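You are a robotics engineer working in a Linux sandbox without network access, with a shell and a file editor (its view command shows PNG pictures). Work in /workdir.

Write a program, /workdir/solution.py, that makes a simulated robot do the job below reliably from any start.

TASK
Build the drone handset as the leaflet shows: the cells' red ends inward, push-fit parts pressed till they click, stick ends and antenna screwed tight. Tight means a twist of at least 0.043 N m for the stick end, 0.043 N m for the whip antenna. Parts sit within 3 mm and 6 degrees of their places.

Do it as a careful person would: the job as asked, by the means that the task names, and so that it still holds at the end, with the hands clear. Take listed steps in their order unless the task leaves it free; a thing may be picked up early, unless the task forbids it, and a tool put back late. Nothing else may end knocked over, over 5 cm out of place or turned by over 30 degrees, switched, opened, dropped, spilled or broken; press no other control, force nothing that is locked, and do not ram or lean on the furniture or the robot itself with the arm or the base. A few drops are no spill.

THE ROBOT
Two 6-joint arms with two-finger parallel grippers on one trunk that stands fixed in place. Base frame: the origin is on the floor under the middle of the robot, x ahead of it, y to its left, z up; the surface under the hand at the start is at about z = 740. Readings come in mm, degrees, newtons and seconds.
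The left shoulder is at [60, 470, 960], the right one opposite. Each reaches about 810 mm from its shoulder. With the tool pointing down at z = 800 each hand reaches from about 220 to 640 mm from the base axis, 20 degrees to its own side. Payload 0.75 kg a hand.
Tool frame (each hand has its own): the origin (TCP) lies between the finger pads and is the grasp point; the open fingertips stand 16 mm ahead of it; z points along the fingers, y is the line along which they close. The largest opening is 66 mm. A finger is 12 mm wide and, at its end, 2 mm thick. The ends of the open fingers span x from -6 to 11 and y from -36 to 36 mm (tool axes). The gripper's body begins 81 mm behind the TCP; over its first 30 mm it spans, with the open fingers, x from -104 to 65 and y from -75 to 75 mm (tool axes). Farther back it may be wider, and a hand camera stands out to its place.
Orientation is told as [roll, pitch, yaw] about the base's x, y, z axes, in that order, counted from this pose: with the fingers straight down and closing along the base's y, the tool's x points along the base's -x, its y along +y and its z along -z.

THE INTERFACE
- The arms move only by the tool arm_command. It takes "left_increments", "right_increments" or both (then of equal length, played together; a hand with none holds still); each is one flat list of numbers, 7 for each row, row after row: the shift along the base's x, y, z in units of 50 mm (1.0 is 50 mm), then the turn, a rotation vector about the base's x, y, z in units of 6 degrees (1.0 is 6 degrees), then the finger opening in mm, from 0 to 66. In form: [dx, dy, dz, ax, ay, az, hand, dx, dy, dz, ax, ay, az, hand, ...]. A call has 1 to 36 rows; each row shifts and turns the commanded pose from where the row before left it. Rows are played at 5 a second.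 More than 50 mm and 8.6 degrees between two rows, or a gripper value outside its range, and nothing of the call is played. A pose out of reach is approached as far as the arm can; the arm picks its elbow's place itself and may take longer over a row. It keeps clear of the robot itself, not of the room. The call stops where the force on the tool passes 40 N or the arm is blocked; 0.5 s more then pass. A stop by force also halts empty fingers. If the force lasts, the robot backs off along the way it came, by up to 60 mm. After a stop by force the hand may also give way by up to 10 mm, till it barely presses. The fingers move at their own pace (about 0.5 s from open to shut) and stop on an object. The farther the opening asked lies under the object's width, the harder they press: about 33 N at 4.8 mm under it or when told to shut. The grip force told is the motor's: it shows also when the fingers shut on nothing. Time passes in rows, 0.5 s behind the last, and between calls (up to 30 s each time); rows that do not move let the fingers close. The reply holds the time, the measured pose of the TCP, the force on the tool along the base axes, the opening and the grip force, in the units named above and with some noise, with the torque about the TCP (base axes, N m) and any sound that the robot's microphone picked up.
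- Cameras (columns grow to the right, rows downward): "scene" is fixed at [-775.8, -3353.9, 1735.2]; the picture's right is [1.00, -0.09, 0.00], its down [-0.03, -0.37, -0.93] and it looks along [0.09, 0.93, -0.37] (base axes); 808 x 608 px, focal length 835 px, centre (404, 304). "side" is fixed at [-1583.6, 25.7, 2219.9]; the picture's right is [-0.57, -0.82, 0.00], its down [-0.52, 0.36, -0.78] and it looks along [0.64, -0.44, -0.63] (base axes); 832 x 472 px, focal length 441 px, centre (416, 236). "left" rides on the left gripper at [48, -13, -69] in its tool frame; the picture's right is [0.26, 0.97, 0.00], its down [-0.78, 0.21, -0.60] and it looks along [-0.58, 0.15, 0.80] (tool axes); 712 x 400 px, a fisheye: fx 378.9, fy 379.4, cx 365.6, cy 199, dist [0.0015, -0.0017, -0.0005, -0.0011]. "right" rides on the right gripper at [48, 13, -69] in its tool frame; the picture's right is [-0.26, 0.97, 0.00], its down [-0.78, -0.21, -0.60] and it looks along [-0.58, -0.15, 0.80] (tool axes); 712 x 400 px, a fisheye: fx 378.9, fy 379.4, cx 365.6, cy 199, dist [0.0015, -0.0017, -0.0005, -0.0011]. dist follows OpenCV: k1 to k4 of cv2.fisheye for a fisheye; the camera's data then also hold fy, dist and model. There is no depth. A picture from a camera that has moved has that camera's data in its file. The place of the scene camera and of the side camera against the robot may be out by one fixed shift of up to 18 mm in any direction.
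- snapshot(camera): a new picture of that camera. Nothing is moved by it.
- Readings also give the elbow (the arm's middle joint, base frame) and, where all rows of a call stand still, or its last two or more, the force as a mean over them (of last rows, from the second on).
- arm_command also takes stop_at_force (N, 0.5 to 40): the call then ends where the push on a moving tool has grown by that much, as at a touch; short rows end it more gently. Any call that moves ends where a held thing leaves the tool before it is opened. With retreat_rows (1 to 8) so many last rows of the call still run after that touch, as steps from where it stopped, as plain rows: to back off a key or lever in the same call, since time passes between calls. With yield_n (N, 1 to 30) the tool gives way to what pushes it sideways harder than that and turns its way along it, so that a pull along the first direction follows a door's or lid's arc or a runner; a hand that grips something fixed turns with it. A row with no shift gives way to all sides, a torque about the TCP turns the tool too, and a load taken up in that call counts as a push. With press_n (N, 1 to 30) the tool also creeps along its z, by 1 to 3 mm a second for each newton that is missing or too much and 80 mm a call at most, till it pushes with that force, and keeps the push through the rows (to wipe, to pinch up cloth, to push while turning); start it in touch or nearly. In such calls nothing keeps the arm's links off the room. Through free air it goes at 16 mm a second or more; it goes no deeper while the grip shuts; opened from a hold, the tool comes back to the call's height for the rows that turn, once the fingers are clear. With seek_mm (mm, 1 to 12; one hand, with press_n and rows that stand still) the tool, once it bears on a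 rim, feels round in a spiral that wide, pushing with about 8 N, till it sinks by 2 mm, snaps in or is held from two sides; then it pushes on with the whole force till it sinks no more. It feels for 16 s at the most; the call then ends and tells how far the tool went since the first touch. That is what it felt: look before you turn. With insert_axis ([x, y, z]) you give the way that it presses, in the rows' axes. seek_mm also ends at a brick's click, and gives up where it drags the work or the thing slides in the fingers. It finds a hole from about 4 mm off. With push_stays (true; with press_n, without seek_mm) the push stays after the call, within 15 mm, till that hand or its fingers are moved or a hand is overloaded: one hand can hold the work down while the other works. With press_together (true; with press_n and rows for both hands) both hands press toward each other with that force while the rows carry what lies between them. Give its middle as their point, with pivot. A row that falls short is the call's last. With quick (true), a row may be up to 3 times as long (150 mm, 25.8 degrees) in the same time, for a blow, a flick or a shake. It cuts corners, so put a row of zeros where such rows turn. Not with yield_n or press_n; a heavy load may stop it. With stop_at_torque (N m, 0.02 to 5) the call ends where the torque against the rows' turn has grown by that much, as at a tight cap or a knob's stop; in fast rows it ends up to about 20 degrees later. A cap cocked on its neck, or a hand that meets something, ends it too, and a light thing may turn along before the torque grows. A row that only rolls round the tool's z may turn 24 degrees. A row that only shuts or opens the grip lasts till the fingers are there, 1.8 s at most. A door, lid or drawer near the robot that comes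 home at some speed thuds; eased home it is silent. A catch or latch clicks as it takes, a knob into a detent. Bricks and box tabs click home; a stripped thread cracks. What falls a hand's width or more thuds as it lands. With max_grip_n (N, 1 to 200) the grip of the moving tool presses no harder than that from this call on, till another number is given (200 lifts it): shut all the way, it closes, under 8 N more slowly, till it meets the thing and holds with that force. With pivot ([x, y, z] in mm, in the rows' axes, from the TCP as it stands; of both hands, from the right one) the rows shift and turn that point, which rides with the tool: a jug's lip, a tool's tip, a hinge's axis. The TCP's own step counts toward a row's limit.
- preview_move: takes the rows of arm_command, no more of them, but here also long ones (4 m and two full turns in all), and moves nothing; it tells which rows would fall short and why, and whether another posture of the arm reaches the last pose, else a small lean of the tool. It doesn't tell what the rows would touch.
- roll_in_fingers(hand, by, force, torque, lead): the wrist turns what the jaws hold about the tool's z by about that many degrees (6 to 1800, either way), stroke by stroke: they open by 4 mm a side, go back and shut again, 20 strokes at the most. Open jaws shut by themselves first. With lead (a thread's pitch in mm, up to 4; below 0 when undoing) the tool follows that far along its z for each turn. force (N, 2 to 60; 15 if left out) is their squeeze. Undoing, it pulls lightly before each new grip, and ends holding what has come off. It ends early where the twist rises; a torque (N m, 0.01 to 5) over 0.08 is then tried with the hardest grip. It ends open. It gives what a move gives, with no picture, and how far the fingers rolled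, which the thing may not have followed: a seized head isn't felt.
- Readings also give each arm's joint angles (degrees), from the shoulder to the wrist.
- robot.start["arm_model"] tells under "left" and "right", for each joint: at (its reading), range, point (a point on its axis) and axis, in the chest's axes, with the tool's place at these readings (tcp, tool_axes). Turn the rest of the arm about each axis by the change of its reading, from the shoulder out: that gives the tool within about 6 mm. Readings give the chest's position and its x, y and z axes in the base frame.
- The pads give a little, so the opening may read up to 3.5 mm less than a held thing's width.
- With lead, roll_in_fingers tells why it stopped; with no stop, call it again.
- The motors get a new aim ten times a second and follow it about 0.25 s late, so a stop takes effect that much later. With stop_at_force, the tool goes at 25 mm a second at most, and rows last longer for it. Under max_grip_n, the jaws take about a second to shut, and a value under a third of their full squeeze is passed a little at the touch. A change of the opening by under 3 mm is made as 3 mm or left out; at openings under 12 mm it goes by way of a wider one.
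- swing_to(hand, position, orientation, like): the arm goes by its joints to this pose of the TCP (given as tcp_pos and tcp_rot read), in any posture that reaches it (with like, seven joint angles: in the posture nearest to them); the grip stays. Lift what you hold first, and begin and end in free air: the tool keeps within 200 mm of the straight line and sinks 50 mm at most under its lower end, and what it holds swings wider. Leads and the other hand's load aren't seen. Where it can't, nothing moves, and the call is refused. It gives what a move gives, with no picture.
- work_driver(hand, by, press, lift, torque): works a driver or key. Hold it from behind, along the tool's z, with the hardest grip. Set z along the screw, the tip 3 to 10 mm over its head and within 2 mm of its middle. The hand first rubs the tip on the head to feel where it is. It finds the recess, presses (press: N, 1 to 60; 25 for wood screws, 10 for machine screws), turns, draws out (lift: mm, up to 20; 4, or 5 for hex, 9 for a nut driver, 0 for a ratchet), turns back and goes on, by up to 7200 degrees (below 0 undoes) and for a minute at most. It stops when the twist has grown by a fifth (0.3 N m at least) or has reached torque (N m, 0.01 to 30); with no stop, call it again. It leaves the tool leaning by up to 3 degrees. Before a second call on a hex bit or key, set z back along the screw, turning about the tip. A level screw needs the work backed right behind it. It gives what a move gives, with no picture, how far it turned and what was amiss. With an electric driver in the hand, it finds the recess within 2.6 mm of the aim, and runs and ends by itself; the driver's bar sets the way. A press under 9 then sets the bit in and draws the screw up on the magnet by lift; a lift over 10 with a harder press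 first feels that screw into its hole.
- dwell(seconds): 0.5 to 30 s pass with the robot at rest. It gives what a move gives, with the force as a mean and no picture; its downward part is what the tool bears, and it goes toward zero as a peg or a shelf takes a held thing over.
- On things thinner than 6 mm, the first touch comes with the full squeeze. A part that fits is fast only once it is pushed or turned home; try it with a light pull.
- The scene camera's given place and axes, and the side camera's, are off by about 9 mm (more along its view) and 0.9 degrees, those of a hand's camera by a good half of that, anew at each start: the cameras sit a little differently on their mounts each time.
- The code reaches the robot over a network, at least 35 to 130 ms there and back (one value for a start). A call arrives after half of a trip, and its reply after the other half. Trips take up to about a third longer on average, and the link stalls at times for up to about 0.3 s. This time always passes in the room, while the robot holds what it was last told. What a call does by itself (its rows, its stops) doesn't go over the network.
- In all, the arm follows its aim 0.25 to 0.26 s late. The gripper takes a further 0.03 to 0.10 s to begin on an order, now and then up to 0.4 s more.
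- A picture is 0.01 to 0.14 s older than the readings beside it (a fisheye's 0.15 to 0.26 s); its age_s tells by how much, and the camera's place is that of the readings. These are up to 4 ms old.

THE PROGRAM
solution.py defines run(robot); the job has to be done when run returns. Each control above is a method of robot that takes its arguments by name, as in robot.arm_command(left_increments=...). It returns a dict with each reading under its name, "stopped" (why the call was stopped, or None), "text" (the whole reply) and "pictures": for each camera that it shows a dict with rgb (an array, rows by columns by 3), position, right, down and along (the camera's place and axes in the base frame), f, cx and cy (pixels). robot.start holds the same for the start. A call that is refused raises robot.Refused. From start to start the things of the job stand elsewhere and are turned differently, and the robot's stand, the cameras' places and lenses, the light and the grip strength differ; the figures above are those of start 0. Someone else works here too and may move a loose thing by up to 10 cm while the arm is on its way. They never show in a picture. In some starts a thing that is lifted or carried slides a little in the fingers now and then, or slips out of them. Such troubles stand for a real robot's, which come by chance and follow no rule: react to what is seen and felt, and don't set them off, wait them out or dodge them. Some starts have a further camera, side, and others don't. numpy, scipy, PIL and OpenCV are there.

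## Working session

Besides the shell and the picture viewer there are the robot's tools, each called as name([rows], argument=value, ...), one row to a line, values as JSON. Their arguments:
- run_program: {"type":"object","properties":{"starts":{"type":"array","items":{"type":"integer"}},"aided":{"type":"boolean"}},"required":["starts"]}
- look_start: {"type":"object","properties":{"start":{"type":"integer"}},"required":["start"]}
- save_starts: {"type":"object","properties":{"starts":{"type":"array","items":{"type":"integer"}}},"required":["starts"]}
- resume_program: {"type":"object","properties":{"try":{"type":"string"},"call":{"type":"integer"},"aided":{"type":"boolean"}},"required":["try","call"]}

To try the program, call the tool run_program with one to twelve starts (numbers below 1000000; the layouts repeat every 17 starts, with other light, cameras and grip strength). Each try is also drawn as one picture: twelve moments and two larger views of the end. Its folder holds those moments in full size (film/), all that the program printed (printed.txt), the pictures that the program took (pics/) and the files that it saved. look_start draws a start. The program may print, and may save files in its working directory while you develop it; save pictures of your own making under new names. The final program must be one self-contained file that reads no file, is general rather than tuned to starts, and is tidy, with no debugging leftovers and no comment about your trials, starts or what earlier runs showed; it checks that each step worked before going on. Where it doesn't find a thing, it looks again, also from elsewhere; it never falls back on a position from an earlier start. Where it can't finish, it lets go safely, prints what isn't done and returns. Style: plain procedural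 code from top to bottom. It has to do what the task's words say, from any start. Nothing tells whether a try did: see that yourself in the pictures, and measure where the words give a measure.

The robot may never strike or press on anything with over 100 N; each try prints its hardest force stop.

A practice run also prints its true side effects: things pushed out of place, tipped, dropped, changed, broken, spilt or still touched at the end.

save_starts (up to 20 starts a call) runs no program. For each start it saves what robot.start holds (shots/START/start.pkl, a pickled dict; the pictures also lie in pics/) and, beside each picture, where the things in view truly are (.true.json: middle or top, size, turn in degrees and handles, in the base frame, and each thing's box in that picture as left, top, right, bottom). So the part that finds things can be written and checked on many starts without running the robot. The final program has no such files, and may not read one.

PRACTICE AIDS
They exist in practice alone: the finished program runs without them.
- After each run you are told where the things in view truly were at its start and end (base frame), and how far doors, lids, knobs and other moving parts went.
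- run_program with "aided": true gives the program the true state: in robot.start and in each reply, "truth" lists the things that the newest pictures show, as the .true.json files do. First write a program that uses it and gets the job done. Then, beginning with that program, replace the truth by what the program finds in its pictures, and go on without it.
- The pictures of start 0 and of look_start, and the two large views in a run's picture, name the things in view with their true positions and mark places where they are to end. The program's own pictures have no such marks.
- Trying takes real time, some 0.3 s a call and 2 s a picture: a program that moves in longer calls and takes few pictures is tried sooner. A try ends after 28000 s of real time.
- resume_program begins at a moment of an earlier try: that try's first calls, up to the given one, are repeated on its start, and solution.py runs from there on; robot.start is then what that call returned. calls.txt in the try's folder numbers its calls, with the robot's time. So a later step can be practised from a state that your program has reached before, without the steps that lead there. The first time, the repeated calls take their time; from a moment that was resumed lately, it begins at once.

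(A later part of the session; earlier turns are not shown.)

```bash
cd /workdir && cat src/50_calibration.py src/60_survey.py src/65_detect.py src/70_map.py
```

```text
# ---------------------------------------------------------------- calibration

NOMINAL_TABLE = 740.0


def begin(robot):
    """Sets up the records of the two arms and the world from the first readings."""
    picture = robot.start["pictures"]["left"]
    world.robot, world.table, world.clutter, world.parts, world.reserved = robot, NOMINAL_TABLE, None, [], []
    world.rounds = 0
    world.lens = Record(focal=np.array([picture["f"], picture["fy"]]), centre=np.array([picture["cx"], picture["cy"]]),
                        bend=np.r_[np.asarray(picture["dist"])[::-1], 1])
    for hand in HANDS:
        arms[hand] = Record(offsets=np.zeros(6), shift=np.zeros(3), table_colour=None, opening=OPEN, holding=None)
    note(robot.start)
    for hand, arm in arms.items():
        arm.mount = arm.stated_mount = inv(tool_pose(hand)) @ stated_pose(robot.start["pictures"][hand])
        arm.aim = arm.joints - sag(arm.joints)


def find_mount(hand):
    """Finds where the camera sits on the gripper, from the outlines of the fingers at two openings."""
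    arm = arms[hand]
    nominal, nothing, sightings = inv(arm.mount), np.zeros((HEIGHT, WIDTH), bool), []
    prior = spread(0.5, 6)
    for gap in (OPEN, 24):
        move(hand, gap=gap, pause=4)
        view = take_view(hand)
        model = make_model(finger_solids(view.gap))
        starts = [inv(arm.mount)] if sightings else [shifted(nominal, depth * Z) for depth in range(-12, 13, 3)]
        found = search(view, model, starts, 2 if sightings else 12, prior, 3, 5, (10, 6, 4, 2.5), np.eye(3)[:2],
                       hidden=nothing)
        if found.score < 0.5:
            raise Trouble("the fingers were not recognised in the picture")
        sightings.append((found.in_camera, found.information))
        arm.mount = inv(fuse(nominal, prior, sightings, spread(0.05, 0.05)))
    arm.finger_mount = arm.mount
    arm.opening = OPEN


def adjust(sightings):
    """Finds the joint offsets, camera mounts, table height and shell pose that explain the sightings best.

    The tool's position is taken to read nearly true in a middle posture; each arm is shifted as a whole to that end.
    """
    shell, middle = world.shell, np.array([0, 18, 102, 0, 60, 0.0])
    of_arm = [1.2, 0.4, 0.4, 3, 2, 3, 0.15, 0.15, 0.15, 0.25, 0.25, 0.4, 1.2, 1.2, 1.2]
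    scale = np.r_[of_arm, of_arm, 20, 50, 50, 1.5]

    def misses(values):
        for (hand, arm), own in zip(arms.items(), (values * scale)[:30].reshape(2, 15)):
            arm.offsets, arm.mount = own[:6], twist(own[6:12]) @ arm.finger_mount
            arm.shift = own[12:] + (forward(hand, middle) - forward(hand, middle + arm.offsets))[:3, 3]
        yaw, x, y, z = (values * scale)[30:]
        world.table = NOMINAL_TABLE + z
        world.shell = frame((shell[0, 3] + x, shell[1, 3] + y, world.table), turn(yaw * Z) @ shell[:3, :3])
        seen = np.array([untwist(inv(camera_pose(view) @ found.in_camera) @ world.shell) @ weight
                         for view, found, weight in sightings])
        return seen, 1 / np.sqrt(1 + (seen ** 2).sum(1, keepdims=True) / 16)

    values, each = np.zeros(len(scale)), np.eye(len(scale))
    for step in range(6):
        seen, trust = misses(values)
        trust = trust if step > 1 else 1
        slopes = np.array([((misses(values + 0.01 * one)[0] - seen) * trust).ravel() / 0.01 for one in each]).T
        values -= np.linalg.solve(slopes.T @ slopes + each, slopes.T @ (seen * trust).ravel() + values)
    misses(values)


def sight_shell(view, span, turns):
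    """Looks for the bare back shell near where it is expected; gives a sighting for `adjust`, or None."""
    model, camera = MODELS["back shell"], camera_pose(view)
    poses = [inv(camera) @ world.shell @ frame(rotation=degrees * Z) for degrees in turns]
    found = search(view, model, poses, span, spread(4, 15), 3 if span > 10 else 2, 4 if span > 10 else 1, (12, 7, 4))
    found = fit(view, model, found.in_camera, spread(10, 30), (3, 2.5))
    if found.score < 0.42 or found.length < 150:
        return None
    return view, found, np.linalg.cholesky(inv(inv(found.information) + inv(spread(0.12, 0.4))))


def calibrate(hand, sightings):
    """Looks at the back shell in many postures, and adjusts the calibration after each."""
    count = 0
    for nearest, swing, elevation, roll in ((300, 0, 50, 0), (260, -35, 45, 15), (240, 40, 45, -15), (250, 0, 30, 0),
                                            (200, 0, 72, 0), (200, -80, 55, -15), (200, 80, 55, 15), (200, 130, 65, 0),
                                            (200, -130, 65, 0), (280, 20, 35, 25), (300, -20, 65, -25),
                                            (280, -15, 35, -25)):
        target = world.shell[:3, 3] + 10 * Z
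        poses = [looking(hand, target, distance, heading(target - shoulder(hand)) + swing, elevation, roll)
                 for distance in range(nearest, 420, 20)]
        poses = [pose for pose in poses if reachable(hand, pose, 3) and pose[2, 3] > world.table + 105]
        if not poses:
            continue
        move(hand, poses[0]) if count else travel(hand, poses[0])
        sighting = sight_shell(take_view(hand), 40 if count < 3 else 10, (-4, 0, 4) if count < 3 else (0,))
        if sighting:
            count += 1
            sightings.append(sighting)
            adjust(sightings)
    if count < 2:
        raise Trouble("the back shell was not seen well enough to calibrate the %s arm" % hand)


# ---------------------------------------------------------------- survey

def on_plane(view, pixels, height):
    """Where the rays of these pixels meet the level plane that high above the table."""
    camera = camera_pose(view)
    directions = rays(np.asarray(pixels, float)) @ camera[:3, :3].T
    drop = np.minimum(directions[..., 2:], -0.05)
    return camera[:3, 3] + directions * (world.table + height - camera[2, 3]) / drop


def survey_poses(hand, shift=0):
    """Tool poses from which the camera sees this arm's half of the table."""
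    columns = (560, 420, 280, 150, 30) if hand == "left" else (-340, -220, -100, 0)
    poses = []
    for x, distance, elevation, ys in ((320, 270, 74, columns), (470, 270, 70, columns[::-1]), (630, 310, 54, columns)):
        for y in ys:
            target = np.array([x + shift, y + shift, world.table])
            choices = [looking(hand, target, distance, 0.6 * heading(target - shoulder(hand)) + shift, elevation - less)
                       for less in range(0, 20, 4)]
            poses += [pose for pose in choices if reachable(hand, pose, 2)][:1]
    return poses


def look_round(hand, shift=0):
    """Pictures of this arm's half of the table."""
    views = []
    for pose in survey_poses(hand, shift):
        move(hand, pose, gap=OPEN) if views else travel(hand, pose, OPEN)
        views.append(take_view(hand))
    return views


def look_about(place):
    """Pictures of the table round a place, from three sides."""
    hand, target, views = "left" if place[1] > -40 else "right", np.r_[place[:2], world.table], []
    for swing, elevation in ((40, 60), (0, 70), (-40, 60)):
        poses = [looking(hand, target, distance, heading(target - shoulder(hand)) + swing, elevation - less)
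                 for less in range(0, 30, 6) for distance in (250, 300)]
        for pose in [pose for pose in poses if reachable(hand, pose, 2)][:1]:
            travel(hand, pose, OPEN)
            views.append(take_view(hand))
    return views


def find_shell(views):
    """Finds the back shell as a large grey patch that its model fits; gives a sighting of it, or None."""
    patches = []
    for view in views:
        red, green, blue = cv2.split(cv2.GaussianBlur(view.image, (0, 0), 2))
        grey = view.free & (blue > 0.9 * red) & (blue < 1.5 * red) & (green < 1.3 * red) & (green > 0.1) & (green < 0.55)
        grey = cv2.morphologyEx(grey.astype(np.uint8), cv2.MORPH_CLOSE, np.ones((15, 15)))
        for contour in cv2.findContours(grey, cv2.RETR_EXTERNAL, cv2.CHAIN_APPROX_SIMPLE)[0]:
            centre, sides, slant = cv2.minAreaRect(on_plane(view, contour[:, 0], 15)[:, :2].astype(np.float32))
            patches.append((norm(np.sort(sides) - [140, 184]), centre, slant, view))
    for _, centre, slant, view in sorted(patches, key=lambda patch: patch[0])[:6]:
        world.shell = frame((*centre, world.table), slant * Z)
        sighting = sight_shell(view, 20, [quarter + fine for quarter in range(0, 360, 90) for fine in (-4, 0, 4)])
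        if sighting:
            seen = camera_pose(view) @ sighting[1].in_camera
            world.shell = frame((*seen[:2, 3], world.table), heading(seen[:, 0]) * Z)
            return sighting
    return None




# ---------------------------------------------------------------- finding the parts

HUES = ("red", "green", "blue", "yellow", "dark", "wood", "table", "white", "grey", "other")


def hues(image):
    """The index in HUES of each pixel."""
    red, green, blue = np.moveaxis(np.maximum(image, 0) + 0.03, -1, 0)
    warm, cool, light = np.log(red / green), np.log(blue / green), np.maximum(np.maximum(red, green), blue)
    rules = [(warm > 0.65) & (cool > -0.8) & (cool < 0.4) & (light > 0.2),
             (warm < -0.35) & (cool < -0.1) & (light > 0.17),
             (warm < -0.3) & (light > 0.23),
             (cool < -1.15) & (light > 0.28),
             light < 0.25,
             (cool < -0.32) & (warm > 0.17),
             (cool < -0.125) & (np.abs(warm - 0.09) < 0.1),
             (light > 0.66) & (np.abs(cool) < 0.2),
             (np.abs(warm) < 0.2) & (np.abs(cool) < 0.25)]
    return np.select(rules, range(len(rules)), len(rules)).astype(np.uint8)


def patches(view, kind, covered):
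    """Places on the table where a view shows a patch like this kind's, each with how unlike it is."""
    spec, camera = KINDS[kind], camera_pose(view)
    mask = ((view.hues == HUES.index(spec.hue)) & view.free & ~covered).astype(np.uint8)
    mask = cv2.morphologyEx(cv2.morphologyEx(mask, cv2.MORPH_OPEN, np.ones((3, 3))), cv2.MORPH_CLOSE, np.ones((7, 7)))
    count, labels, stats, centres = cv2.connectedComponentsWithStats(mask)
    cut = set(labels[cv2.erode(np.pad(view.free[1:-1, 1:-1], 1).astype(np.uint8), np.ones((5, 5))) == 0])
    found = []
    for k in range(1, count):
        place = on_plane(view, centres[k], {"antenna": 50, "display": 21}.get(kind, spec.middle[2] * 0.8))
        distance = norm(place - camera[:3, 3])
        unlike = abs(np.log(stats[k, cv2.CC_STAT_AREA] * (distance / world.lens.focal[0]) ** 2 / spec.area))
        if unlike < 1.2 and distance < 480 and 215 < place[0] < 830 and -500 < place[1] < 700:
            found.append((unlike + distance / 400 + (k in cut), place, view))
    return found


def hue_match(view, kind, in_camera):
    """How well the part's own colour fills its outline in a view, and ends there."""
    solids, hue = SOLIDS[kind], HUES.index(KINDS[kind].hue)
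    inside, near, wide = (silhouette(solids, in_camera, grow) for grow in (0, 3, 7))
    rows, columns = np.nonzero(inside & view.free)
    if len(rows) < 30:
        return 0
    rows, columns = rows[::len(rows) // 400 + 1], columns[::len(rows) // 400 + 1]
    _, which, _ = cast(solids, inv(in_camera)[:3, 3], rays(np.c_[columns, rows]) @ in_camera[:3, :3])
    own = np.r_[hues(np.array([GREY if s.colour == STEEL else s.colour for s in solids])) == hue, False][which]
    filled = (view.hues[rows, columns] == hue)[own].sum() / (own.sum() + 1)
    ring = (view.hues == hue)[wide & ~near & view.free]
    return min(1, filled / 0.7) * (1 - ring.sum() / (len(ring) + 1))


def share_in_view(view, kind, pose):
    """The share of a part that lies in the free part of a view."""
    pixels = project(apply(inv(camera_pose(view)) @ pose, MODELS[kind].points[::5])).round().astype(int)
    inside = ((pixels >= 0) & (pixels < [WIDTH, HEIGHT])).all(1)
    return view.free[tuple(pixels[inside].T[::-1])].sum() / len(pixels)


def yaws(kind, up):
    """The turns on the table that make a part look different."""
    symmetry = KINDS[kind].symmetry if abs(up[2]) > 0.9 else 2 if kind == "stick end" else 1
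    return np.arange(0, 360 / symmetry, 8 if kind == "front shell" else 12) if symmetry else [0]


def settle_pose(part):
    """Takes a part to lie flat on the table unless it is clearly seen not to."""
    if part.kind == "cell" or (KINDS[part.kind].symmetry == 0 and abs(part.pose[2, 2]) < 0.7):
        axis, top, middle = (X, Z, 9 * Z) if part.kind == "cell" else (Z, X, 0 * Z)
        up = part.pose[2, :3]
        roll = np.degrees(np.arctan2(np.cross(top, up) @ axis, top @ up))
        part.pose = part.pose @ frame(middle, roll * axis) @ frame(-middle)
    up = max(np.vstack([np.eye(3), -np.eye(3)]), key=lambda up: part.pose[2, :3] @ up)
    flat = laid_down(part.kind, part.pose, up)
    rise = apply(part.pose, KINDS[part.kind].middle)[2] - apply(flat, KINDS[part.kind].middle)[2]
    part.flat = angle(part.pose[:3, :3] @ up, Z) < 6 and rise < 5
    if part.flat:
        part.pose = flat


def confirm(kind, start, views):
    """Fits a part to several views together; gives it with a merit between 0 and 1."""
    pose, prior = start, spread(5, (4, 4, 3), start)
    for span in (7, 1):
        fits = [search(view, MODELS[kind], [inv(camera_pose(view)) @ pose], span, prior, 1.5, 2, (4, 2.5)) for view in views]
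        sightings = [(camera_pose(view) @ found.in_camera, found.information) for view, found in zip(views, fits)]
        pose = fuse(start, spread(10, 8), sightings, spread(0.7, 1.2))
    merits = [found.score * hue_match(view, kind, found.in_camera) for view, found in zip(views, fits)]
    return Record(kind=kind, pose=pose, seat=None, places=[], merit=np.mean(sorted(merits)[-3:]) * (1 if len(views) > 1 else 0.9))


def examine(kind, place, view, views, up):
    """Fits a kind of part at a place in one view, and checks it in others; gives the part with its merit."""
    model, camera = MODELS[kind], camera_pose(view)
    part = Record(kind=kind, pose=laid_down(kind, frame(place - KINDS[kind].middle), up))
    if kind == "antenna" and up[2] > 0.9:
        part.pose = shifted(part.pose, 10 * Z)
    span = 40 if kind == "front shell" else 14
    found = search(view, model, [inv(camera) @ turned(part, yaw) for yaw in yaws(kind, up)], span,
                   spread((3, 3, 10), (8, 8, 1.5), part.pose), 3 if span > 20 else 2, 4)
    part.pose, part.merit = camera @ found.in_camera, 0
    if found.score * hue_match(view, kind, found.in_camera) < 0.22:
        return part
    shares = [share_in_view(other, kind, part.pose) for other in views]
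    distances = [norm(camera_pose(other)[:3, 3] - middle_of(part)) for other in views]
    best = sorted(range(len(views)), key=lambda k: distances[k] / (shares[k] ** 2 + 0.01))[:4]
    chosen = [views[k] for k in best if shares[k] > 0.5 and distances[k] < 520] or [view]
    part = confirm(kind, part.pose, chosen)
    if up is X and part.merit < 0.62:
        leaning = [shifted(part.pose @ frame(KINDS[kind].middle, lean * Y) @ frame(-KINDS[kind].middle), 2 * Z)
                   for lean in (-20, 20)]
        part = max([part] + [confirm(kind, pose, chosen) for pose in leaning], key=lambda part: part.merit)
    return part


def on_table():
    """The parts that no hand holds; those that are fitted lie where the back shell takes them."""
    for part in world.parts:
        if part.seat is not None:
            part.pose = world.shell @ part.seat
    return [part for part in world.parts if all(part is not arm.holding for arm in arms.values())]


def known_solids():
    """The solids of everything that is known to be on the table, each with its pose."""
    return [(SOLIDS["back shell"], world.shell)] + [(SOLIDS[part.kind], part.pose) for part in on_table()]


def missing(kind):
    return sum(seat.kind == kind for seat in SEATS) - sum(part.kind == kind for part in world.parts)


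def overlaps(part):
    """Whether the middle of a part lies in something that is already known."""
    for solids, pose in known_solids():
        point = apply(inv(pose), middle_of(part))
        if any((solid.normals @ point < solid.levels + 2).all() for solid in solids):
            return True
    return False


def find_parts(views):
    """Adds the parts that these views show and that are not known yet to world.parts, the surest first."""
    covered = [np.any([silhouette(solids, inv(camera_pose(view)) @ pose, 3) for solids, pose in known_solids()], axis=0)
               for view in views]
    tried, candidates = [], []

    def accept(least):
        for part in sorted(candidates, key=lambda part: -part.merit):
            if part.merit > least and missing(part.kind) and not overlaps(part):
                settle_pose(part)
                world.parts.append(part)
                for view, mask in zip(views, covered):
                    mask |= silhouette(SOLIDS[part.kind], inv(camera_pose(view)) @ part.pose, 3)

    for sweep, least in enumerate((0.5, 0.42, 0.34)):
        for kind in filter(missing, KINDS):
            seeds = sorted((seed for view, mask in zip(views, covered) for seed in patches(view, kind, mask)),
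                           key=lambda seed: seed[0])
            for up in KINDS[kind].ups[:sweep + 1]:
                budget, near = 3 + 2 * missing(kind), 50 if kind == "front shell" else 10
                for _, place, view in seeds:
                    if budget and missing(kind) and not any(k == kind and u is up and norm(p - place) < near
                                                            for k, u, p in tried):
                        budget -= 1
                        tried.append((kind, up, place))
                        candidates.append(examine(kind, place, view, views, up))
                        accept(0.64)
        accept(least)


# ---------------------------------------------------------------- what is in the way

MAP_ORIGIN, MAP_SIZE = np.array([150, -560]), (760, 1320)
RACK_HEIGHT, TALLEST = 11, 85


def map_clutter(views):
    """Heights of everything but the parts, per square millimetre: what no view shows to be free counts as filled."""
    cells = np.moveaxis(np.mgrid[:MAP_SIZE[0]:2, :MAP_SIZE[1]:2], 0, -1) + MAP_ORIGIN + 0.5
    heights = np.full(cells.shape[:2], TALLEST, np.float32) if world.clutter is None else world.clutter[::2, ::2].copy()
    for view in views:
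        to_camera = inv(camera_pose(view))
        bare = view.hues == HUES.index("table")
        bare |= np.any([silhouette(solids, to_camera @ pose, 4) for solids, pose in known_solids()], axis=0)
        low = bare | (view.hues == HUES.index("wood"))
        bare, low = (cv2.erode(cv2.medianBlur((mask & view.free).astype(np.uint8), 5), np.ones((5, 5))) for mask in (bare, low))
        near = norm(cells - camera_pose(view)[:2, 3], axis=-1) < 380
        for level in (0, 5, RACK_HEIGHT, 18, 26, 36, 48, 62):
            open_ = near & (heights > level)
            pixels = project(apply(to_camera, np.c_[cells[open_], np.full(open_.sum(), world.table + level)]))
            pixels = np.clip(pixels.round().astype(int) + 1, 0, [WIDTH + 1, HEIGHT + 1])
            free = np.pad(bare if level < RACK_HEIGHT else low, 1)[pixels[:, 1], pixels[:, 0]]
            heights[open_] = np.where(free, level, heights[open_])
    heights[cells[..., 0] < np.where(cells[..., 1] > -370, 278, 262)] = 0
    heights = cv2.medianBlur(heights, 3)
    racks = cv2.morphologyEx((heights == RACK_HEIGHT).astype(np.uint8), cv2.MORPH_OPEN, np.ones((3, 3)))
    for contour in cv2.findContours(racks, cv2.RETR_EXTERNAL, cv2.CHAIN_APPROX_SIMPLE)[0]:
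        corners = cv2.boxPoints(cv2.minAreaRect(contour))
        if cv2.contourArea(contour) > max(500, 0.65 * cv2.contourArea(corners)):
            rack = cv2.fillConvexPoly(np.zeros_like(heights), corners.round().astype(np.int32), RACK_HEIGHT)
            heights = np.maximum(heights, rack)
    world.clutter = np.kron(heights, np.ones((2, 2), np.float32))


def stamp(heights, solids, pose):
    """Raises a height map to the tops of these solids."""
    for solid in solids:
        points = apply(pose, solid.starts)
        cells = np.clip(points[:, :2] - MAP_ORIGIN, 0, np.array(MAP_SIZE) - 1)
        low, high = cells.min(0).astype(int), cells.max(0).astype(int) + 2
        window = heights[low[0]:high[0], low[1]:high[1]]
        hull = cv2.convexHull(((cells - low)[:, ::-1] * 16).astype(np.int32))
        top = cv2.fillConvexPoly(np.zeros_like(window), hull, points[:, 2].max() - world.table, cv2.LINE_4, 4)
        np.maximum(window, top, out=window)


def height_map(*without):
    """Heights above the table of everything that stands on it, except for these parts."""
    heights = world.clutter.copy()
    stamp(heights, SOLIDS["back shell"], world.shell)
    for part in on_table():
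        if not any(part is other for other in without):
            stamp(heights, SOLIDS[part.kind], part.pose)
    return heights


def widened(heights, radius):
    return cv2.dilate(heights, cv2.getStructuringElement(cv2.MORPH_ELLIPSE, (2 * radius + 1, 2 * radius + 1)))


def headroom(heights, poses, points):
    """For each of a stack of poses: how high the lowest of these points stays above a height map."""
    spots = points @ np.swapaxes(poses[:, :3, :3], 1, 2) + poses[:, None, :3, 3]
    cells = np.clip((spots[..., :2] - MAP_ORIGIN).round().astype(int), 0, np.array(MAP_SIZE) - 1)
    return (spots[..., 2] - world.table - heights[cells[..., 0], cells[..., 1]]).min(1)


def some_points(kind):
    return MODELS[kind].points[::len(MODELS[kind].points) // 150 + 1]


def finger_points(gap):
    """Points on the two fingers, in the tool frame."""
    back, along, out, side = np.meshgrid([0, 2, 4, 7, 10, 14, 19, 25, 32, 40, 50, 62], np.linspace(0, 1, 5), [0, 1], [-1, 1])
    return np.stack([-1.5 - 0.355 * back + along * (11 + 0.55 * back),
                     side * (gap / 2 + 0.1 * back + out * (1.6 + 0.36 * back)), 15 - back], -1).reshape(-1, 3)


BODY_POINTS = np.array([(x, y, z) for x, z in ((-36, -84), (-24, -63), (-8, -63), (8, -63), (24, -63), (34, -84))
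                        for y in range(-76, 77, 12)]
                       + [(x, y, z) for x, z in ((46, -76), (56, -72), (66, -81), (-50, -100), (-64, -100), (-78, -97),
                                                 (-91, -95), (-104, -95)) for y in range(-30, 31, 12)], float)
```

```bash
cd /workdir && cat src/75_plan.py src/80_handle.py
```

```text
# ---------------------------------------------------------------- planning grips and places

MARGINS = ((7, 4, 0), (4.5, 2, 12), (3, 1, 30), (2, 0, 70))
TIP_CLEARANCE = 2.0


def room(heights):
    """A height map widened for each of MARGINS: (play beside each finger, widening, cost)."""
    return [widened(heights, grow) for _, grow, _ in MARGINS] + [widened(heights, 8)]


def play_for(maps, poses, width):
    """For each tool pose: the most play with which the open hand stands free, and its cost (infinite for none)."""
    play, cost = np.zeros(len(poses)), np.full(len(poses), np.inf)
    open_ = headroom(maps[-1], poses, BODY_POINTS) > 4
    for heights, (margin, _, price) in zip(maps, MARGINS):
        index = np.nonzero(open_ & (cost == np.inf))[0]
        index = index[headroom(heights, poses[index], finger_points(min(width + 2 * margin, OPEN))) > 0.3]
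        play[index], cost[index] = margin, price
    return play, cost


def reach_cost(hand, poses):
    """Infinite for tool poses out of reach, and growing toward the ends of the joints' ranges."""
    joints = joints_for(hand, poses)
    spare = np.minimum(joints - JOINT_LOW, JOINT_HIGH - joints).min(-1)
    return np.where(spare > 1.5, 1.5 * np.maximum(0, 14 - spare), np.inf)


def standoff(pose, distance=42):
    """Where the hand waits and looks before it goes to this pose."""
    return pose @ frame(-distance * Z)


def upright(part):
    return part.pose[2, 2] > 0.97 and (part.flat or part.kind == "antenna")


def fitting_grips(kind):
    """The grips from straight above, in the part's frame, with their widths."""
    spec = KINDS[kind]
    aside = 0 if kind in ("stick end", "antenna") else 2.5
    return [(frame((*hold.point[:2], spec.tip + 15), (heading(hold.axis) + side) * Z) @ frame(aside * X, TOOL_DOWN), hold.width)
            for hold in spec.holds if not hold.cost for side in (90, -90)]


def seat_cost(kind, goal, grip, width, maps):
    """How good a grip is for putting a part at each of these poses in the shell: play for the fingers and cost."""
    poses = world.shell @ goal @ grip
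    play, cost = play_for(maps, poses, width - 2)
    return play - 1, cost + reach_cost("left", poses) + reach_cost("left", frame(45 * Z) @ poses)


def plan_fitting(part, seat):
    """The best grip of the left hand that takes a part as it stands right to its seat, or None."""
    if not upright(part):
        return None
    maps, plans = room(height_map(part)), []
    goals = np.array([seat.pose @ frame(rotation=yaw * Z) for yaw in np.arange(0, 360, 360 / (KINDS[part.kind].symmetry or 24))])
    for grip, width in fitting_grips(part.kind):
        poses = np.array([part.pose @ grip, standoff(part.pose @ grip)])
        play, cost = play_for(maps, poses[:1], width)
        cost = cost[0] + reach_cost("left", poses).sum() + 0.05 * abs(joints_for("left", poses[0])[5])
        if cost < np.inf:
            release, costs = seat_cost(part.kind, goals, grip, width, maps)
            costs = costs + 0.15 * np.abs(joints_for("left", world.shell @ goals @ grip)[:, 5])
            k = costs.argmin()
            plans.append(Record(hand="left", grip=grip, width=width, least=width, play=play[0], cost=cost + costs[k],
                                goal=goals[k], release=release[k]))
    return min((plan for plan in plans if plan.cost < np.inf), key=lambda plan: plan.cost, default=None)


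def above_table(poses, width):
    """Tool poses raised, in the plane between the fingers, as far as the fingertips need; and how far that was."""
    low = (finger_points(min(width + 10, OPEN)) @ poses[:, 2, :3].T + poses[:, 2, 3]).min(0)
    climb = poses[:, 2, :3] * [1, 0, 1]
    shift = climb * (np.maximum(0, world.table + TIP_CLEARANCE - low) / (climb ** 2).sum(1))[:, None]
    raised = poses.copy()
    raised[:, :3, 3] += np.einsum("nij,nj->ni", poses[:, :3, :3], shift)
    return raised, shift


def carrying_grips(part, maps):
    """All grips by which either hand can take a part as it lies, the best first."""
    plans = []
    tilts = (-56, -49, -40, -30, -15, 0, 15, 30, 42)
    round_ = not KINDS[part.kind].symmetry and abs(part.pose[2, 2]) > 0.7
    for hold in KINDS[part.kind].holds:
        axis = part.pose[:3, :3] @ hold.axis
        if abs(axis[2]) > (0.6 if KINDS[part.kind].symmetry or hold.cost or round_ else 0.1):
            continue
        for skew in (0,) if round_ or hold.width > 40 else (0, -15, 15, -30, 30, -42, 42):
            width = (hold.width + 14 * abs(np.sin(np.radians(skew)))) / np.cos(np.radians(skew))
            ways = np.array(list(itertools.product((90, -90), (0,) if round_ else (0, -12, 12, -24, 24), tilts)))
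            poses = np.tile(np.eye(4), (len(ways), 1, 1))
            poses[:, :3, :3] = (turn((heading(axis) + skew + ways[:, :1]) * Z) @ TOOL_DOWN
                                @ turn(ways[:, 1:2] * X) @ turn(ways[:, 2:] * Y))
            poses[:, :3, 3] = apply(part.pose, hold.point) - poses[:, :3, :3] @ [3.5, 0, 10]
            poses, shift = above_table(poses, width)
            costs = hold.cost + 1.3 * abs(skew) + np.abs(ways[:, 1:]) @ [2, 0.15] + 8 * (ways[:, 2] > 0)
            costs = np.where((shift[:, 2] > -4) & (np.abs(shift[:, 0]) < 5.5), costs, np.inf)
            for hand in HANDS:
                total = costs + reach_cost(hand, poses) + reach_cost(hand, standoff(poses))
                index = np.nonzero(total < np.inf)[0]
                play, cost = play_for(maps, poses[index], width)
                cost += np.maximum(play_for(maps, standoff(poses[index], 20), width)[1] - 100, 0)
                plans += [Record(hand=hand, grip=inv(part.pose) @ poses[k], width=width, least=hold.width, play=own,
                                 cost=total[k] + extra)
                          for k, own, extra in zip(index, play, cost) if extra < np.inf]
    return sorted(plans, key=lambda plan: plan.cost)


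def raising_grip(kind, up):
    """The slanting grip, in the part's frame, that stands it up again when this side of it points up."""
    return frame(KINDS[kind].middle, np.array([Z, np.cross(-up, Z), -up]).T) @ frame(rotation=-49 * Y) @ frame((-6, 0, -12))


def work_left(kind, poses):
    """A measure of the handling that a part would still need at each of these poses before it can be fitted."""
    middles = poses[:, :3, :3] @ KINDS[kind].middle + poses[:, :3, 3]
    distance = norm((middles - shoulder("left"))[:, :2], axis=1)
    if poses[0, 2, 2] < -0.9:
        return 450 + 0.3 * distance
    if poses[0, 2, 2] > 0.9:
        ready = np.min([reach_cost("left", standoff(poses @ grip)) for grip, _ in fitting_grips(kind)[:2]], axis=0)
        return np.minimum(ready + 0.15 * np.maximum(0, distance - 480), 150 + 0.3 * distance)
    grips = poses @ raising_grip(kind, poses[0, 2, :3])
    return np.minimum(150 + reach_cost("left", grips) + reach_cost("left", standoff(grips)), 300 + 0.3 * distance)


def plan_place(part, hand, grip, width, maps, spots):
    """The best place for a part that is held by this grip: its pose there and the cost, or None."""
    up = max(np.vstack([np.eye(3), -np.eye(3)]), key=lambda up: part.pose[2, :3] @ up)
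    ups = [up] + ([Z] if up[2] == 0 else [X, -X, Y, -Y] if up[2] < 0 else [])
    spots = spots[norm(spots[:, :2] - shoulder(hand)[:2], axis=1) < 740]
    choices = []
    for up in ups:
        resting = laid_down(part.kind, part.pose, up)
        resting = frame(-apply(resting, KINDS[part.kind].middle) * [1, 1, 0]) @ resting
        poses = np.array([frame(rotation=yaw * Z) @ resting for yaw in range(0, 360, 15)])
        if headroom(np.zeros(MAP_SIZE), poses[:1] @ grip, BODY_POINTS)[0] < 4:
            continue
        poses = np.repeat(poses[None], len(spots), 0)
        poses[:, :, :2, 3] += spots[:, None, :2]
        poses = poses.reshape(-1, 4, 4)
        costs = reach_cost(hand, poses @ grip) + np.repeat(spots[:, 2], 24)
        poses, costs = poses[costs < np.inf], costs[costs < np.inf]
        if not len(poses):
            continue
        costs += work_left(part.kind, poses) + reach_cost(hand, standoff(poses @ grip, 35))
        costs += 0.04 * norm(poses[:, :2, 3] - part.pose[:2, 3], axis=1) + 0.04 * np.abs(joints_for(hand, poses @ grip)[:, 3:]).sum(1)
        order = np.argsort(costs)[:min(3000, np.isfinite(costs).sum())]
        for first in range(0, len(order), 150):
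            index = order[first:first + 150]
            free = headroom(maps[-1], poses[index], some_points(part.kind)) > -0.5
            for coming in [grip] + ([raising_grip(part.kind, up)] if up[2] == 0 else []):
                free &= headroom(maps[-1], standoff(poses[index] @ coming, 30), BODY_POINTS) > 4
                free &= headroom(maps[-1], poses[index] @ coming, BODY_POINTS) > 4
                free &= headroom(maps[0], frame(2 * Z) @ poses[index] @ coming, finger_points(min(width + 12, OPEN))) > 0
            if free.any():
                choices.append((poses[index[free][0]], costs[index[free][0]]))
                break
    return min(choices, key=lambda choice: choice[1], default=None)


def free_spots(part, heights):
    """Places on the table with room for a part, each as x, y and the cost of its neighbours being near."""
    distance = cv2.distanceTransform((heights < 3).astype(np.uint8), cv2.DIST_L2, 5)
    extent = np.abs(MODELS[part.kind].points - KINDS[part.kind].middle)[:, :2].max(0)
    step = 25 if part.kind == "front shell" else 16
    spots = np.array(list(itertools.product(range(300, 690, step), range(-200, 620, step))))
    around = distance[tuple((spots - MAP_ORIGIN).T)]
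    cost = 2.5 * np.maximum(0, (0 if part.kind == "front shell" else extent.max()) + 30 - around)
    for earlier in part.places:
        cost += 200 * (norm(spots - earlier[:2], axis=1) < 50)
    return np.c_[spots, cost][around > (extent.min() * 0.6 if part.kind == "front shell" else extent.min() + 14)]


def table_map(part):
    """The height map for putting a part down, with the ground that is to stay clear filled in."""
    heights = height_map(part)
    heights[:268 - MAP_ORIGIN[0]] = 5
    for pose in world.reserved:
        stamp(heights, [box(0, 0, 200, 156, 0, 5, GREY)], pose)
    return heights


def plan_carrying(part):
    """The grip from which a part can be put down so that least is left to do, or None."""
    heights = table_map(part)
    maps, spots, best, seen = room(heights), free_spots(part, heights), None, set()
    for plan in carrying_grips(part, room(height_map(part))):
        kind_of_grip = (plan.hand, *np.round(7 * plan.grip[2, :3]), round(7 * (part.pose @ plan.grip)[2, 0]))
        if best and plan.cost > best.cost:
            break
        if kind_of_grip not in seen:
            seen.add(kind_of_grip)
            place = plan_place(part, plan.hand, plan.grip, plan.width, maps, spots)
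            if place and (not best or plan.cost + place[1] < best.cost):
                best = Record(**{**vars(plan), "cost": plan.cost + place[1]}, place=place[0])
    return best


# ---------------------------------------------------------------- taking and putting down

def look_closely(hand, part):
    """Takes the pose of a part anew from a picture made just before it is gripped."""
    view = take_view(hand)
    camera, spec = camera_pose(view), KINDS[part.kind]
    standing_round = not spec.symmetry and abs(part.pose[2, 2]) > 0.7
    guesses = [turned(part, yaw) for yaw in ((0,) if standing_round else (0, -9, 9))]
    if part.kind == "main board":
        guesses.append(turned(part, 180))
    sure = part.flat or part.kind == "antenna"
    prior = spread((0.7, 0.7, 0.1 if standing_round else 10), (8, 8, 1), frame(-middle_of(part)) @ part.pose) if sure else spread(8, (6, 6, 3), part.pose)
    fits = [search(view, MODELS[part.kind], [inv(camera) @ guess], 9, prior, 2.5, 2, (8, 4, 2.5)) for guess in guesses]
    found = max(fits, key=lambda found: found.score)
    merit = found.score * hue_match(view, part.kind, found.in_camera)
    debug("close", part, view, found, merit, untwist(inv(part.pose) @ camera @ found.in_camera))
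    if merit < 0.3:
        raise Trouble("the %s is not where it was" % part.kind)
    part.pose = camera @ found.in_camera
    if part.flat:
        part.pose = laid_down(part.kind, part.pose, max(np.vstack([np.eye(3), -np.eye(3)]), key=lambda up: part.pose[2, :3] @ up))


def look_in_hand(hand):
    """Finds how the held part sits between the fingers."""
    arm = arms[hand]
    part, view = arm.holding, take_view(hand)
    prior = spread((2, 4, 3), (1.5, 0.6, 1.2), part.in_hand)
    found = fit(view, MODELS[part.kind], inv(arm.mount) @ part.in_hand, prior, (12, 8, 4, 2.5))
    debug("hand", part, view, found, untwist(arm.mount @ found.in_camera @ inv(part.in_hand)))
    if found.score > 0.3:
        part.in_hand = arm.mount @ found.in_camera


def pick(part, planner):
    """Grips a part in the way that the planner chooses, after a close look, and lifts it; gives the plan."""
    for _ in range(3):
        plan, before = planner(part), part.pose
        if not plan:
            raise Trouble("there is no way to grip the %s" % part.kind)
        hand = plan.hand
        travel(hand, standoff(part.pose @ plan.grip), OPEN)
        look_closely(hand, part)
        change = untwist(inv(before) @ part.pose)
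        if norm(change[:3]) < 12 and norm(apply(before, KINDS[part.kind].middle) - middle_of(part)) < 7:
            break
    else:
        raise Trouble("the %s was not seen twice in the same place" % part.kind)
    arm = arms[hand]
    goal = above_table((part.pose @ plan.grip)[None], plan.width)[0][0]
    near = standoff(goal, 13)
    move(hand, near, gap=plan.width + 2 * plan.play, speed=15)
    settle(hand, near, (min(1.5, 0.3 * plan.play), 3))
    move(hand, goal, speed=7, pause=1)
    settle(hand, goal, (2.5, 1.2), tries=2)
    reached = tool_pose(hand)
    move(hand, gap=0, pause=3)
    debug("gripped", None, untwist(inv(goal) @ reached), untwist(inv(goal) @ tool_pose(hand)), arm.gap, plan.width)
    if not plan.least - 5 < arm.gap < plan.width + 5:
        raise Trouble("the fingers did not close on the %s" % part.kind)
    part.in_hand = inv(tool_pose(hand)) @ part.pose
    part.in_hand[1, 3] = inv(plan.grip)[1, 3]
    arm.holding = part
    if not move(hand, lifted(hand, tool_pose(hand), 30), speed=12):
        raise Trouble("the %s could not be lifted" % part.kind)
    look_in_hand(hand)
    return plan


def press(hand, force, rows, axis=-Z):
    """Pushes on with this force for so many rows; tells whether a click was heard."""
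    reply = send(hand, [[0] * 6 + [arms[hand].opening]] * rows, press_n=force, insert_axis=[float(v) for v in axis])
    slacken(hand)
    return "click" in reply["text"]


def let_go(hand, play):
    """Opens the fingers a little and draws them off the part."""
    arm = arms[hand]
    part, arm.holding = arm.holding, None
    part.pose = tool_pose(hand) @ part.in_hand
    move(hand, gap=arm.gap + 2 * play + 1.5, pause=2)
    away = standoff(tool_pose(hand), 32)
    move(hand, away if reachable(hand, away) else lifted(hand, tool_pose(hand), 32), speed=12, pause=0)


def put_down(hand, width):
    """Sets the held part on the table where least is left to do with it."""
    part = arms[hand].holding
    part.pose = tool_pose(hand) @ part.in_hand
    heights = table_map(part)
    place = plan_place(part, hand, inv(part.in_hand), width, room(heights), free_spots(part, heights))
    if not place:
        raise Trouble("there is no room for the %s" % part.kind)
    goal = place[0] @ inv(part.in_hand)
    travel(hand, shifted(goal, 14 * Z))
    move(hand, shifted(goal, 2 * Z), speed=8, pause=0)
    for _ in range(4):
        height = tool_pose(hand)[2, 3]
        press(hand, 3, 4)
        if height - tool_pose(hand)[2, 3] < 2:
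            break
    debug("placed", None, untwist(inv(place[0]) @ tool_pose(hand) @ part.in_hand))
    let_go(hand, 6)
    part.pose = laid_down(part.kind, part.pose, place[0][2, :3].round())
    part.flat = True
    part.places.append(middle_of(part))


def carry(part):
    """Brings a part a step nearer to being ready for fitting."""
    plan = pick(part, plan_carrying)
    put_down(plan.hand, plan.width)


# ---------------------------------------------------------------- fitting

def handset_solids():
    fitted = [part for part in world.parts if part.seat is not None]
    return SOLIDS["back shell"] + [solid for part in fitted for solid in moved(SOLIDS[part.kind], part.seat)]


def look_at_work(reaches=(10, 6, 4, 2.5)):
    """Takes the poses of the handset and of the part in the left hand from one picture."""
    arm, view = arms["left"], take_view("left")
    part, camera, solids = arm.holding, camera_pose(view), handset_solids()
    held = inv(arm.mount) @ part.in_hand
    hidden = ~view.free | silhouette(SOLIDS[part.kind], held, 3)
    model = make_model(solids, 2)
    shell = search(view, model, [inv(camera) @ world.shell], 5, spread((0.7, 0.7, 1.5), (3, 3, 1.5)), 3, 2, reaches, hidden=hidden)
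    own = fit(view, MODELS[part.kind], held, spread((1, 2, 1), (0.8, 0.3, 0.6), part.in_hand), (7, 4, 2.5),
              others=moved(solids, inv(held) @ shell.in_camera))
    debug("work", part, view, own, (model, shell, hidden), untwist(inv(world.shell) @ camera @ shell.in_camera), untwist(inv(held) @ own.in_camera))
    if shell.score < 0.3:
        raise Trouble("the handset was not recognised")
    world.shell = camera @ shell.in_camera
    if own.score > 0.3:
        part.in_hand = arm.mount @ own.in_camera


def misfit(goal):
    """The pose of the held part, as rotation vector and shift, against its goal in the back shell."""
    return untwist(inv(world.shell @ goal) @ tool_pose("left") @ arms["left"].holding.in_hand)


def line_up(seat, goal):
    """Brings the held part over its seat, turned as it has to be; gives the force that a free descent reads."""
    part = arms["left"].holding
    hover = goal @ frame((seat.rim + 6) * Z)
    travel("left", world.shell @ hover @ frame(10 * Z) @ inv(part.in_hand))
    move("left", world.shell @ hover @ inv(part.in_hand), speed=8)
    free_force = arms["left"].force[2]
    size = norm(MODELS[part.kind].points[:, :2], axis=1).max() if KINDS[part.kind].symmetry else 1
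    for attempt in range(5):
        if attempt < 2 or norm(misfit(hover)[3:5]) > 6:
            look_at_work()
        error = misfit(hover)
        debug("hover", None, error)
        if abs(error[2]) < max(0.3, np.degrees(0.25 / size)) and norm(error[:2]) < 2:
            break
        move("left", world.shell @ hover @ inv(part.in_hand), speed=8)
    return free_force


def enter(seat, goal, free_force):
    """Lowers the held part onto its seat, and slides it about there under a light push till it sinks in."""
    arm = arms["left"]
    part = arm.holding
    ring = [radius * np.r_[point, 0] for radius, count in ((0.8, 6), (1.6, 9)) for point in circle(np.arange(count) * 720 / count + 20 * radius)]
    offsets = [np.zeros(3)] * 4 + [offset for offset in ring for _ in range(2)]
    touches, looked = 0, False
    for step in range(20 + len(offsets)):
        error = misfit(goal)
        gap, aside, load = error[5] - seat.rim, norm(error[3:5]), arm.force[2] - free_force
        debug("enter", None, error, round(gap, 1), round(load, 1), touches)
        if gap < -min(2.0, 0.5 * seat.rim):
            return True
        if touches >= len(offsets):
            break
        if (gap < 3 and not looked) or (touches % 8 == 4):
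            looked = True
            look_at_work((7, 4, 2.5))
            error = misfit(goal)
        toward = (world.shell @ goal)[:3, :3] @ ((offsets[touches] - error[3:]) * [1, 1, 0])
        if load > (-1 if touches else 2):
            touches += 1
            moved_on = nudge("left", toward, part.in_hand[:3, 3], np.clip((3 - load) / 3, -2, 1))
        else:
            down = 2 if gap > 3.5 else 1.2 if aside < 0.5 or gap < 0.5 or step > 10 else 0.4
            moved_on = nudge("left", toward - down * Z, part.in_hand[:3, 3], None)
        if not moved_on:
            break
    return False


def fit_part(part, seat):
    """Takes a part, puts it into its seat and drives it home."""
    plan = pick(part, lambda part: plan_fitting(part, seat))
    debug("checkpoint", None, "held", plan)
    insert(seat, plan)


def insert(seat, plan):
    part = arms["left"].holding
    entered = enter(seat, plan.goal, line_up(seat, plan.goal))
    debug("entered", None, entered)
    for force in (6, 12, 20, 28) if seat.push > 10 else (6,):
        clicked = press("left", force, 6)
        debug("pressed", None, force, clicked, misfit(plan.goal))
        if clicked:
            break
    look_at_work((7, 4, 2.5))
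    debug("pressed", None, misfit(plan.goal))
    if not seat.push:
        for _ in range(2):
            reply = note(world.robot.roll_in_fingers(hand="left", by=1440, force=15, torque=0.06, lead=1))
            debug("rolled", None, misfit(plan.goal))
            if "twist" in reply["text"] or "tight" in reply["text"]:
                break
    let_go("left", plan.release)
    part.seat = plan.goal
```

```bash
cd /workdir && cat src/85_shell.py src/90_main.py; cat tr ts mont; ls runs dev shots; df -h . | tail -1
```

```text
# ---------------------------------------------------------------- bringing the back shell within reach

def shell_way(shift):
    """Poses of the back shell along a straight shift over the table."""
    return [shifted(world.shell, share * shift) for share in np.linspace(0, 1, int(norm(shift) / 15) + 2)]


def in_the_way(shift):
    """The parts that the back shell, or the fingers that draw it, would meet on this shift."""
    if norm(shift) < 1:
        return []
    frames = inv(np.array(shell_way(shift)))
    return [part for part in world.parts
            if (np.abs(apply(part.pose, some_points(part.kind)) @ np.swapaxes(frames[:, :2, :3], 1, 2) + frames[:, None, :2, 3])
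                < [102, 77]).all(2).any()]


def plan_shell():
    """The shift of the back shell that brings all seats under the left hand and leaves least to clear away."""
    outline_points = np.array([(x, y, 0) for x in range(-95, 96, 10) for y in range(-72, 73, 12)], float)
    choices = []
    for shift in np.array(list(itertools.product(range(-150, 31, 10), range(-20, 301, 10), [0]))):
        place = world.shell[:3, 3] + shift
        distance = norm((place - shoulder("left"))[:2])
        if 380 < distance < 490 and place[0] > 365:
            cost = max(0, distance - 445) + 0.3 * max(0, 250 - place[1]) + 0.1 * norm(shift) + 20 * (norm(shift) > 0)
            cost += sum(130 if part.kind == "front shell" else 60 for part in in_the_way(shift))
            cost += 1000 * (headroom(world.clutter, np.array(shell_way(shift)[1:]), outline_points).min() < -6)
            choices.append((cost, shift))
    return min(choices, key=lambda choice: choice[0])[1]


def locate_shell():
    """Looks at the handset from above and takes its pose anew."""
    target = world.shell[:3, 3] + 10 * Z
    poses = [looking("left", target, distance, heading(target - shoulder("left")), 62) for distance in range(230, 400, 20)]
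    travel("left", next((pose for pose in poses if reachable("left", pose, 3)), poses[-1]), OPEN)
    view = take_view("left")
    model, camera = make_model(handset_solids(), 2.5), camera_pose(view)
    found = search(view, model, [inv(camera) @ world.shell @ frame(rotation=yaw * Z) for yaw in (0, -5, 5)], 20,
                   spread((1, 1, 5), (15, 15, 2)), 3, 4, (10, 6, 4, 2.5))
    debug("shell", None, found.score, untwist(inv(world.shell) @ camera @ found.in_camera))
    if found.score < 0.4:
        raise Trouble("the handset is not where it was")
    seen = camera @ found.in_camera
    world.shell = frame((*seen[:2, 3], world.table), heading(seen[:, 0]) * Z)


def draw_shell(shift):
    """Takes the back shell by its wall and slides it over the table."""
    maps = room(height_map())
    grips = [frame((x, y, 24), yaw * Z) @ frame(rotation=TOOL_DOWN) @ frame(rotation=tilt * Y) @ frame(-4 * X)
             for x, y, yaws in ((-90.45, 0, (90, -90)), (90.45, 0, (90, -90)), (0, -68.65, (0, 180)))
             for yaw in yaws for tilt in (0, -15, -30)]
    costs = [reach_cost("left", np.array([standoff(world.shell @ grip), world.shell @ grip, shifted(world.shell @ grip, shift)])).sum()
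             + 0.5 * angle(grip[:3, 2], -Z) - 10 * unit(shift) @ unit(world.shell[:3, :3] @ grip[:3, 3])
             + 100 * (headroom(maps[1], (world.shell @ grip)[None], finger_points(18))[0] < 0) for grip in grips]
    grip = grips[np.argmin(costs)]
    travel("left", standoff(world.shell @ grip), 18)
    move("left", standoff(world.shell @ grip, 14), speed=15)
    settle("left", standoff(world.shell @ grip, 14), (1.5, 3))
    move("left", world.shell @ grip, speed=8)
    move("left", gap=0, pause=3)
    held = inv(tool_pose("left")) @ world.shell
    move("left", *[pose @ inv(held) for pose in shell_way(shift)[1:]], speed=17)
    world.shell = tool_pose("left") @ held
    move("left", gap=18, pause=2)
    move("left", lifted("left", tool_pose("left"), 35), speed=15, pause=0)


def bring_shell():
    """Clears the way for the back shell and draws it to where the left hand reaches all of it."""
    shift = plan_shell()
    if norm(shift) > 0:
        world.reserved = shell_way(shift)
        for part in in_the_way(shift):
            attempt(carry, part)
        world.reserved = []
        draw_shell(shift)
    locate_shell()


# ---------------------------------------------------------------- the job

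def take_stock(views):
    find_parts(views)
    map_clutter(views)


def search_table():
    """Looks over the whole table again, from other places than before."""
    world.rounds += 1
    shift = (0, 25, -25, 12, -12)[world.rounds % 5]
    take_stock(look_round("right", shift) + look_round("left", shift))


def free_hands():
    """Sets down whatever the hands still hold, and lifts them."""
    for hand, arm in arms.items():
        if arm.holding and arm.gap > 2:
            move(hand, lifted(hand, tool_pose(hand), 30), speed=12)
            put_down(hand, arm.gap)
        if arm.holding:
            arm.holding.pose, arm.holding = tool_pose(hand) @ arm.holding.in_hand, None


def recover(part):
    """Forgets where a part was taken to be, and looks for it."""
    free_hands()
    world.parts = [other for other in world.parts if other is not part]
    wanted = missing(part.kind)
    take_stock(look_about(middle_of(part)))
    if missing(part.kind) == wanted:
        search_table()


def attempt(step, part, *more):
    """Does a step with a part; tells whether it worked, and finds the part anew if not."""
    try:
        step(part, *more)
        return True
    except Trouble as trouble:
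        print("Trying again:", trouble)
        debug("TROUBLE", None, trouble)
        recover(part)
        return False


def loose(kind=None):
    return [part for part in world.parts if part.seat is None and kind in (None, part.kind)]


def unstack():
    """Moves the parts that lie on other things to the bare table, and looks at what was under them."""
    for _ in range(8):
        resting = [part for part in loose() if not part.flat and not upright(part) and plan_carrying(part)]
        if not resting:
            return
        part = max(resting, key=lambda part: middle_of(part)[2])
        place = middle_of(part)
        if attempt(carry, part) and any(map(missing, KINDS)):
            take_stock(look_about(place))


def fill(seat):
    """Gets a part of the right kind ready and fits it into this seat."""
    for _ in range(6):
        plans = [(plan_fitting(part, seat), part) for part in loose(seat.kind)]
        ready = [(plan.cost, part) for plan, part in plans if plan]
        if ready:
            if attempt(fit_part, min(ready, key=lambda entry: entry[0])[1], seat):
                return
            continue
        plans = [(plan_carrying(part), part) for part in loose(seat.kind)]
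        movable = [(plan.cost, part) for plan, part in plans if plan]
        if movable:
            attempt(carry, min(movable, key=lambda entry: entry[0])[1])
        else:
            search_table()
    raise Trouble("the %s could not be fitted" % seat.kind)


def get_ready():
    """Calibrates the arms and finds everything on the table."""
    for hand in HANDS:
        find_mount(hand)
    for shift in (0, 25, -25):
        views = look_round("right", shift) + look_round("left", shift)
        sighting = find_shell(views)
        if sighting:
            break
    else:
        raise Trouble("the back shell was not found")
    sightings = [sighting]
    adjust(sightings)
    for hand in HANDS:
        calibrate(hand, sightings)
    debug("views", None, views)
    take_stock(views)
#!/bin/bash
# usage: tr RUN [from] [to]
f=$(ls -d /workdir/runs/$1* | head -1)/trace.txt
awk -v a=${2:-0} -v b=${3:-99999} '{n=$1; gsub(/[\[\]]/,"",n); if (n+0>=a && n+0<=b) print}' $f | sed -e 's/ arm_//' -e 's/stops so far: [0-9]*, the hardest at [0-9]* N//' -e 's/, /,/g' -e 's/  */ /g' | cut -c1-${W:-230}
#!/bin/bash
# summary of a trace
W=400 ./tr "$@" | grep -E "#|CHECK|click|crack|thud|stopped|roll" | grep -vE "# (enter|hover) |CHECKPOINT (held|done)" | sed -E -e "s/ [lr] [0-9]+ .* t [0-9.]+ / >> /" -e 's/\[ /[/g' -e 's/(\.) / /g' -e 's/-0 /0 /g' | cut -c1-${C:-170}
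#!/usr/bin/env python3
# mont RUN cols scale n n n ...  (crop around the middle with C=1)
import sys,glob,cv2,numpy as np,os
run,cols,sc=sys.argv[1],int(sys.argv[2]),float(sys.argv[3]);ims=[]
for n in sys.argv[4:]:
    r=run
    if ':' in n: r,n=n.split(':')
    im=cv2.imread(sorted(glob.glob(f'/workdir/runs/{r}*/dbg/{int(n):04d}_*'))[0])
    if os.environ.get('C'):
        w,h=map(int,os.environ['C'].split('x'));lab=im[:28,:w].copy();y=min(800-h,500-h//2);im=im[y:y+h,690-w//2:690+w//2].copy();im[:28]=lab
    ims.append(cv2.resize(im,None,fx=sc,fy=sc,interpolation=cv2.INTER_AREA))
while len(ims)%cols: ims.append(ims[0]*0)
cv2.imwrite('/tmp/m.jpg',np.vstack([np.hstack(ims[k:k+cols]) for k in range(0,len(ims),cols)]),[1,90])
dev:
__pycache__
base.py
cal0.pkl
cal0.py
cp.py
crops.py
det.py
fing.pkl
fing0.py
fing1.py
fitmodel.py
harness.py
inhand.py
joint.py
kin0.pkl
kin2.py
kin3.pkl
kin3.py
kin5.pkl
kin8.pkl
mech.py
parts0.py
plans.py
resp.py
sfm.pkl
sfm.py
shellfit.pkl
shellfit2.pkl
stiff.py
surv.py
truth.py
vis.py

runs:
002_start1
003_start0
004_start5
005_start5
006_start0
006_start3
006_start5
006_start8
007_start3
007_start5
008_start3
008_start7
009_start3
009_start7
010_start7
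011_start7
012_start0
012_start1
012_start2
012_start3
012_start4
012_start7
013_start7
014_start7
015_start7
016_start7
017_start7
018_start7
019_start7
020_start7
021_start7
022_start7
023_start1
023_start16
023_start2
023_start5
023_start7
023_start8
024_start7
025_start7
026_start7
027_start2
027_start7
028_start7

shots:
0
1
10
11
12
13
14
15
16
2
3
4
5
6
7
8
9
/dev/vda        252G  5.6G   76G   7% /
```

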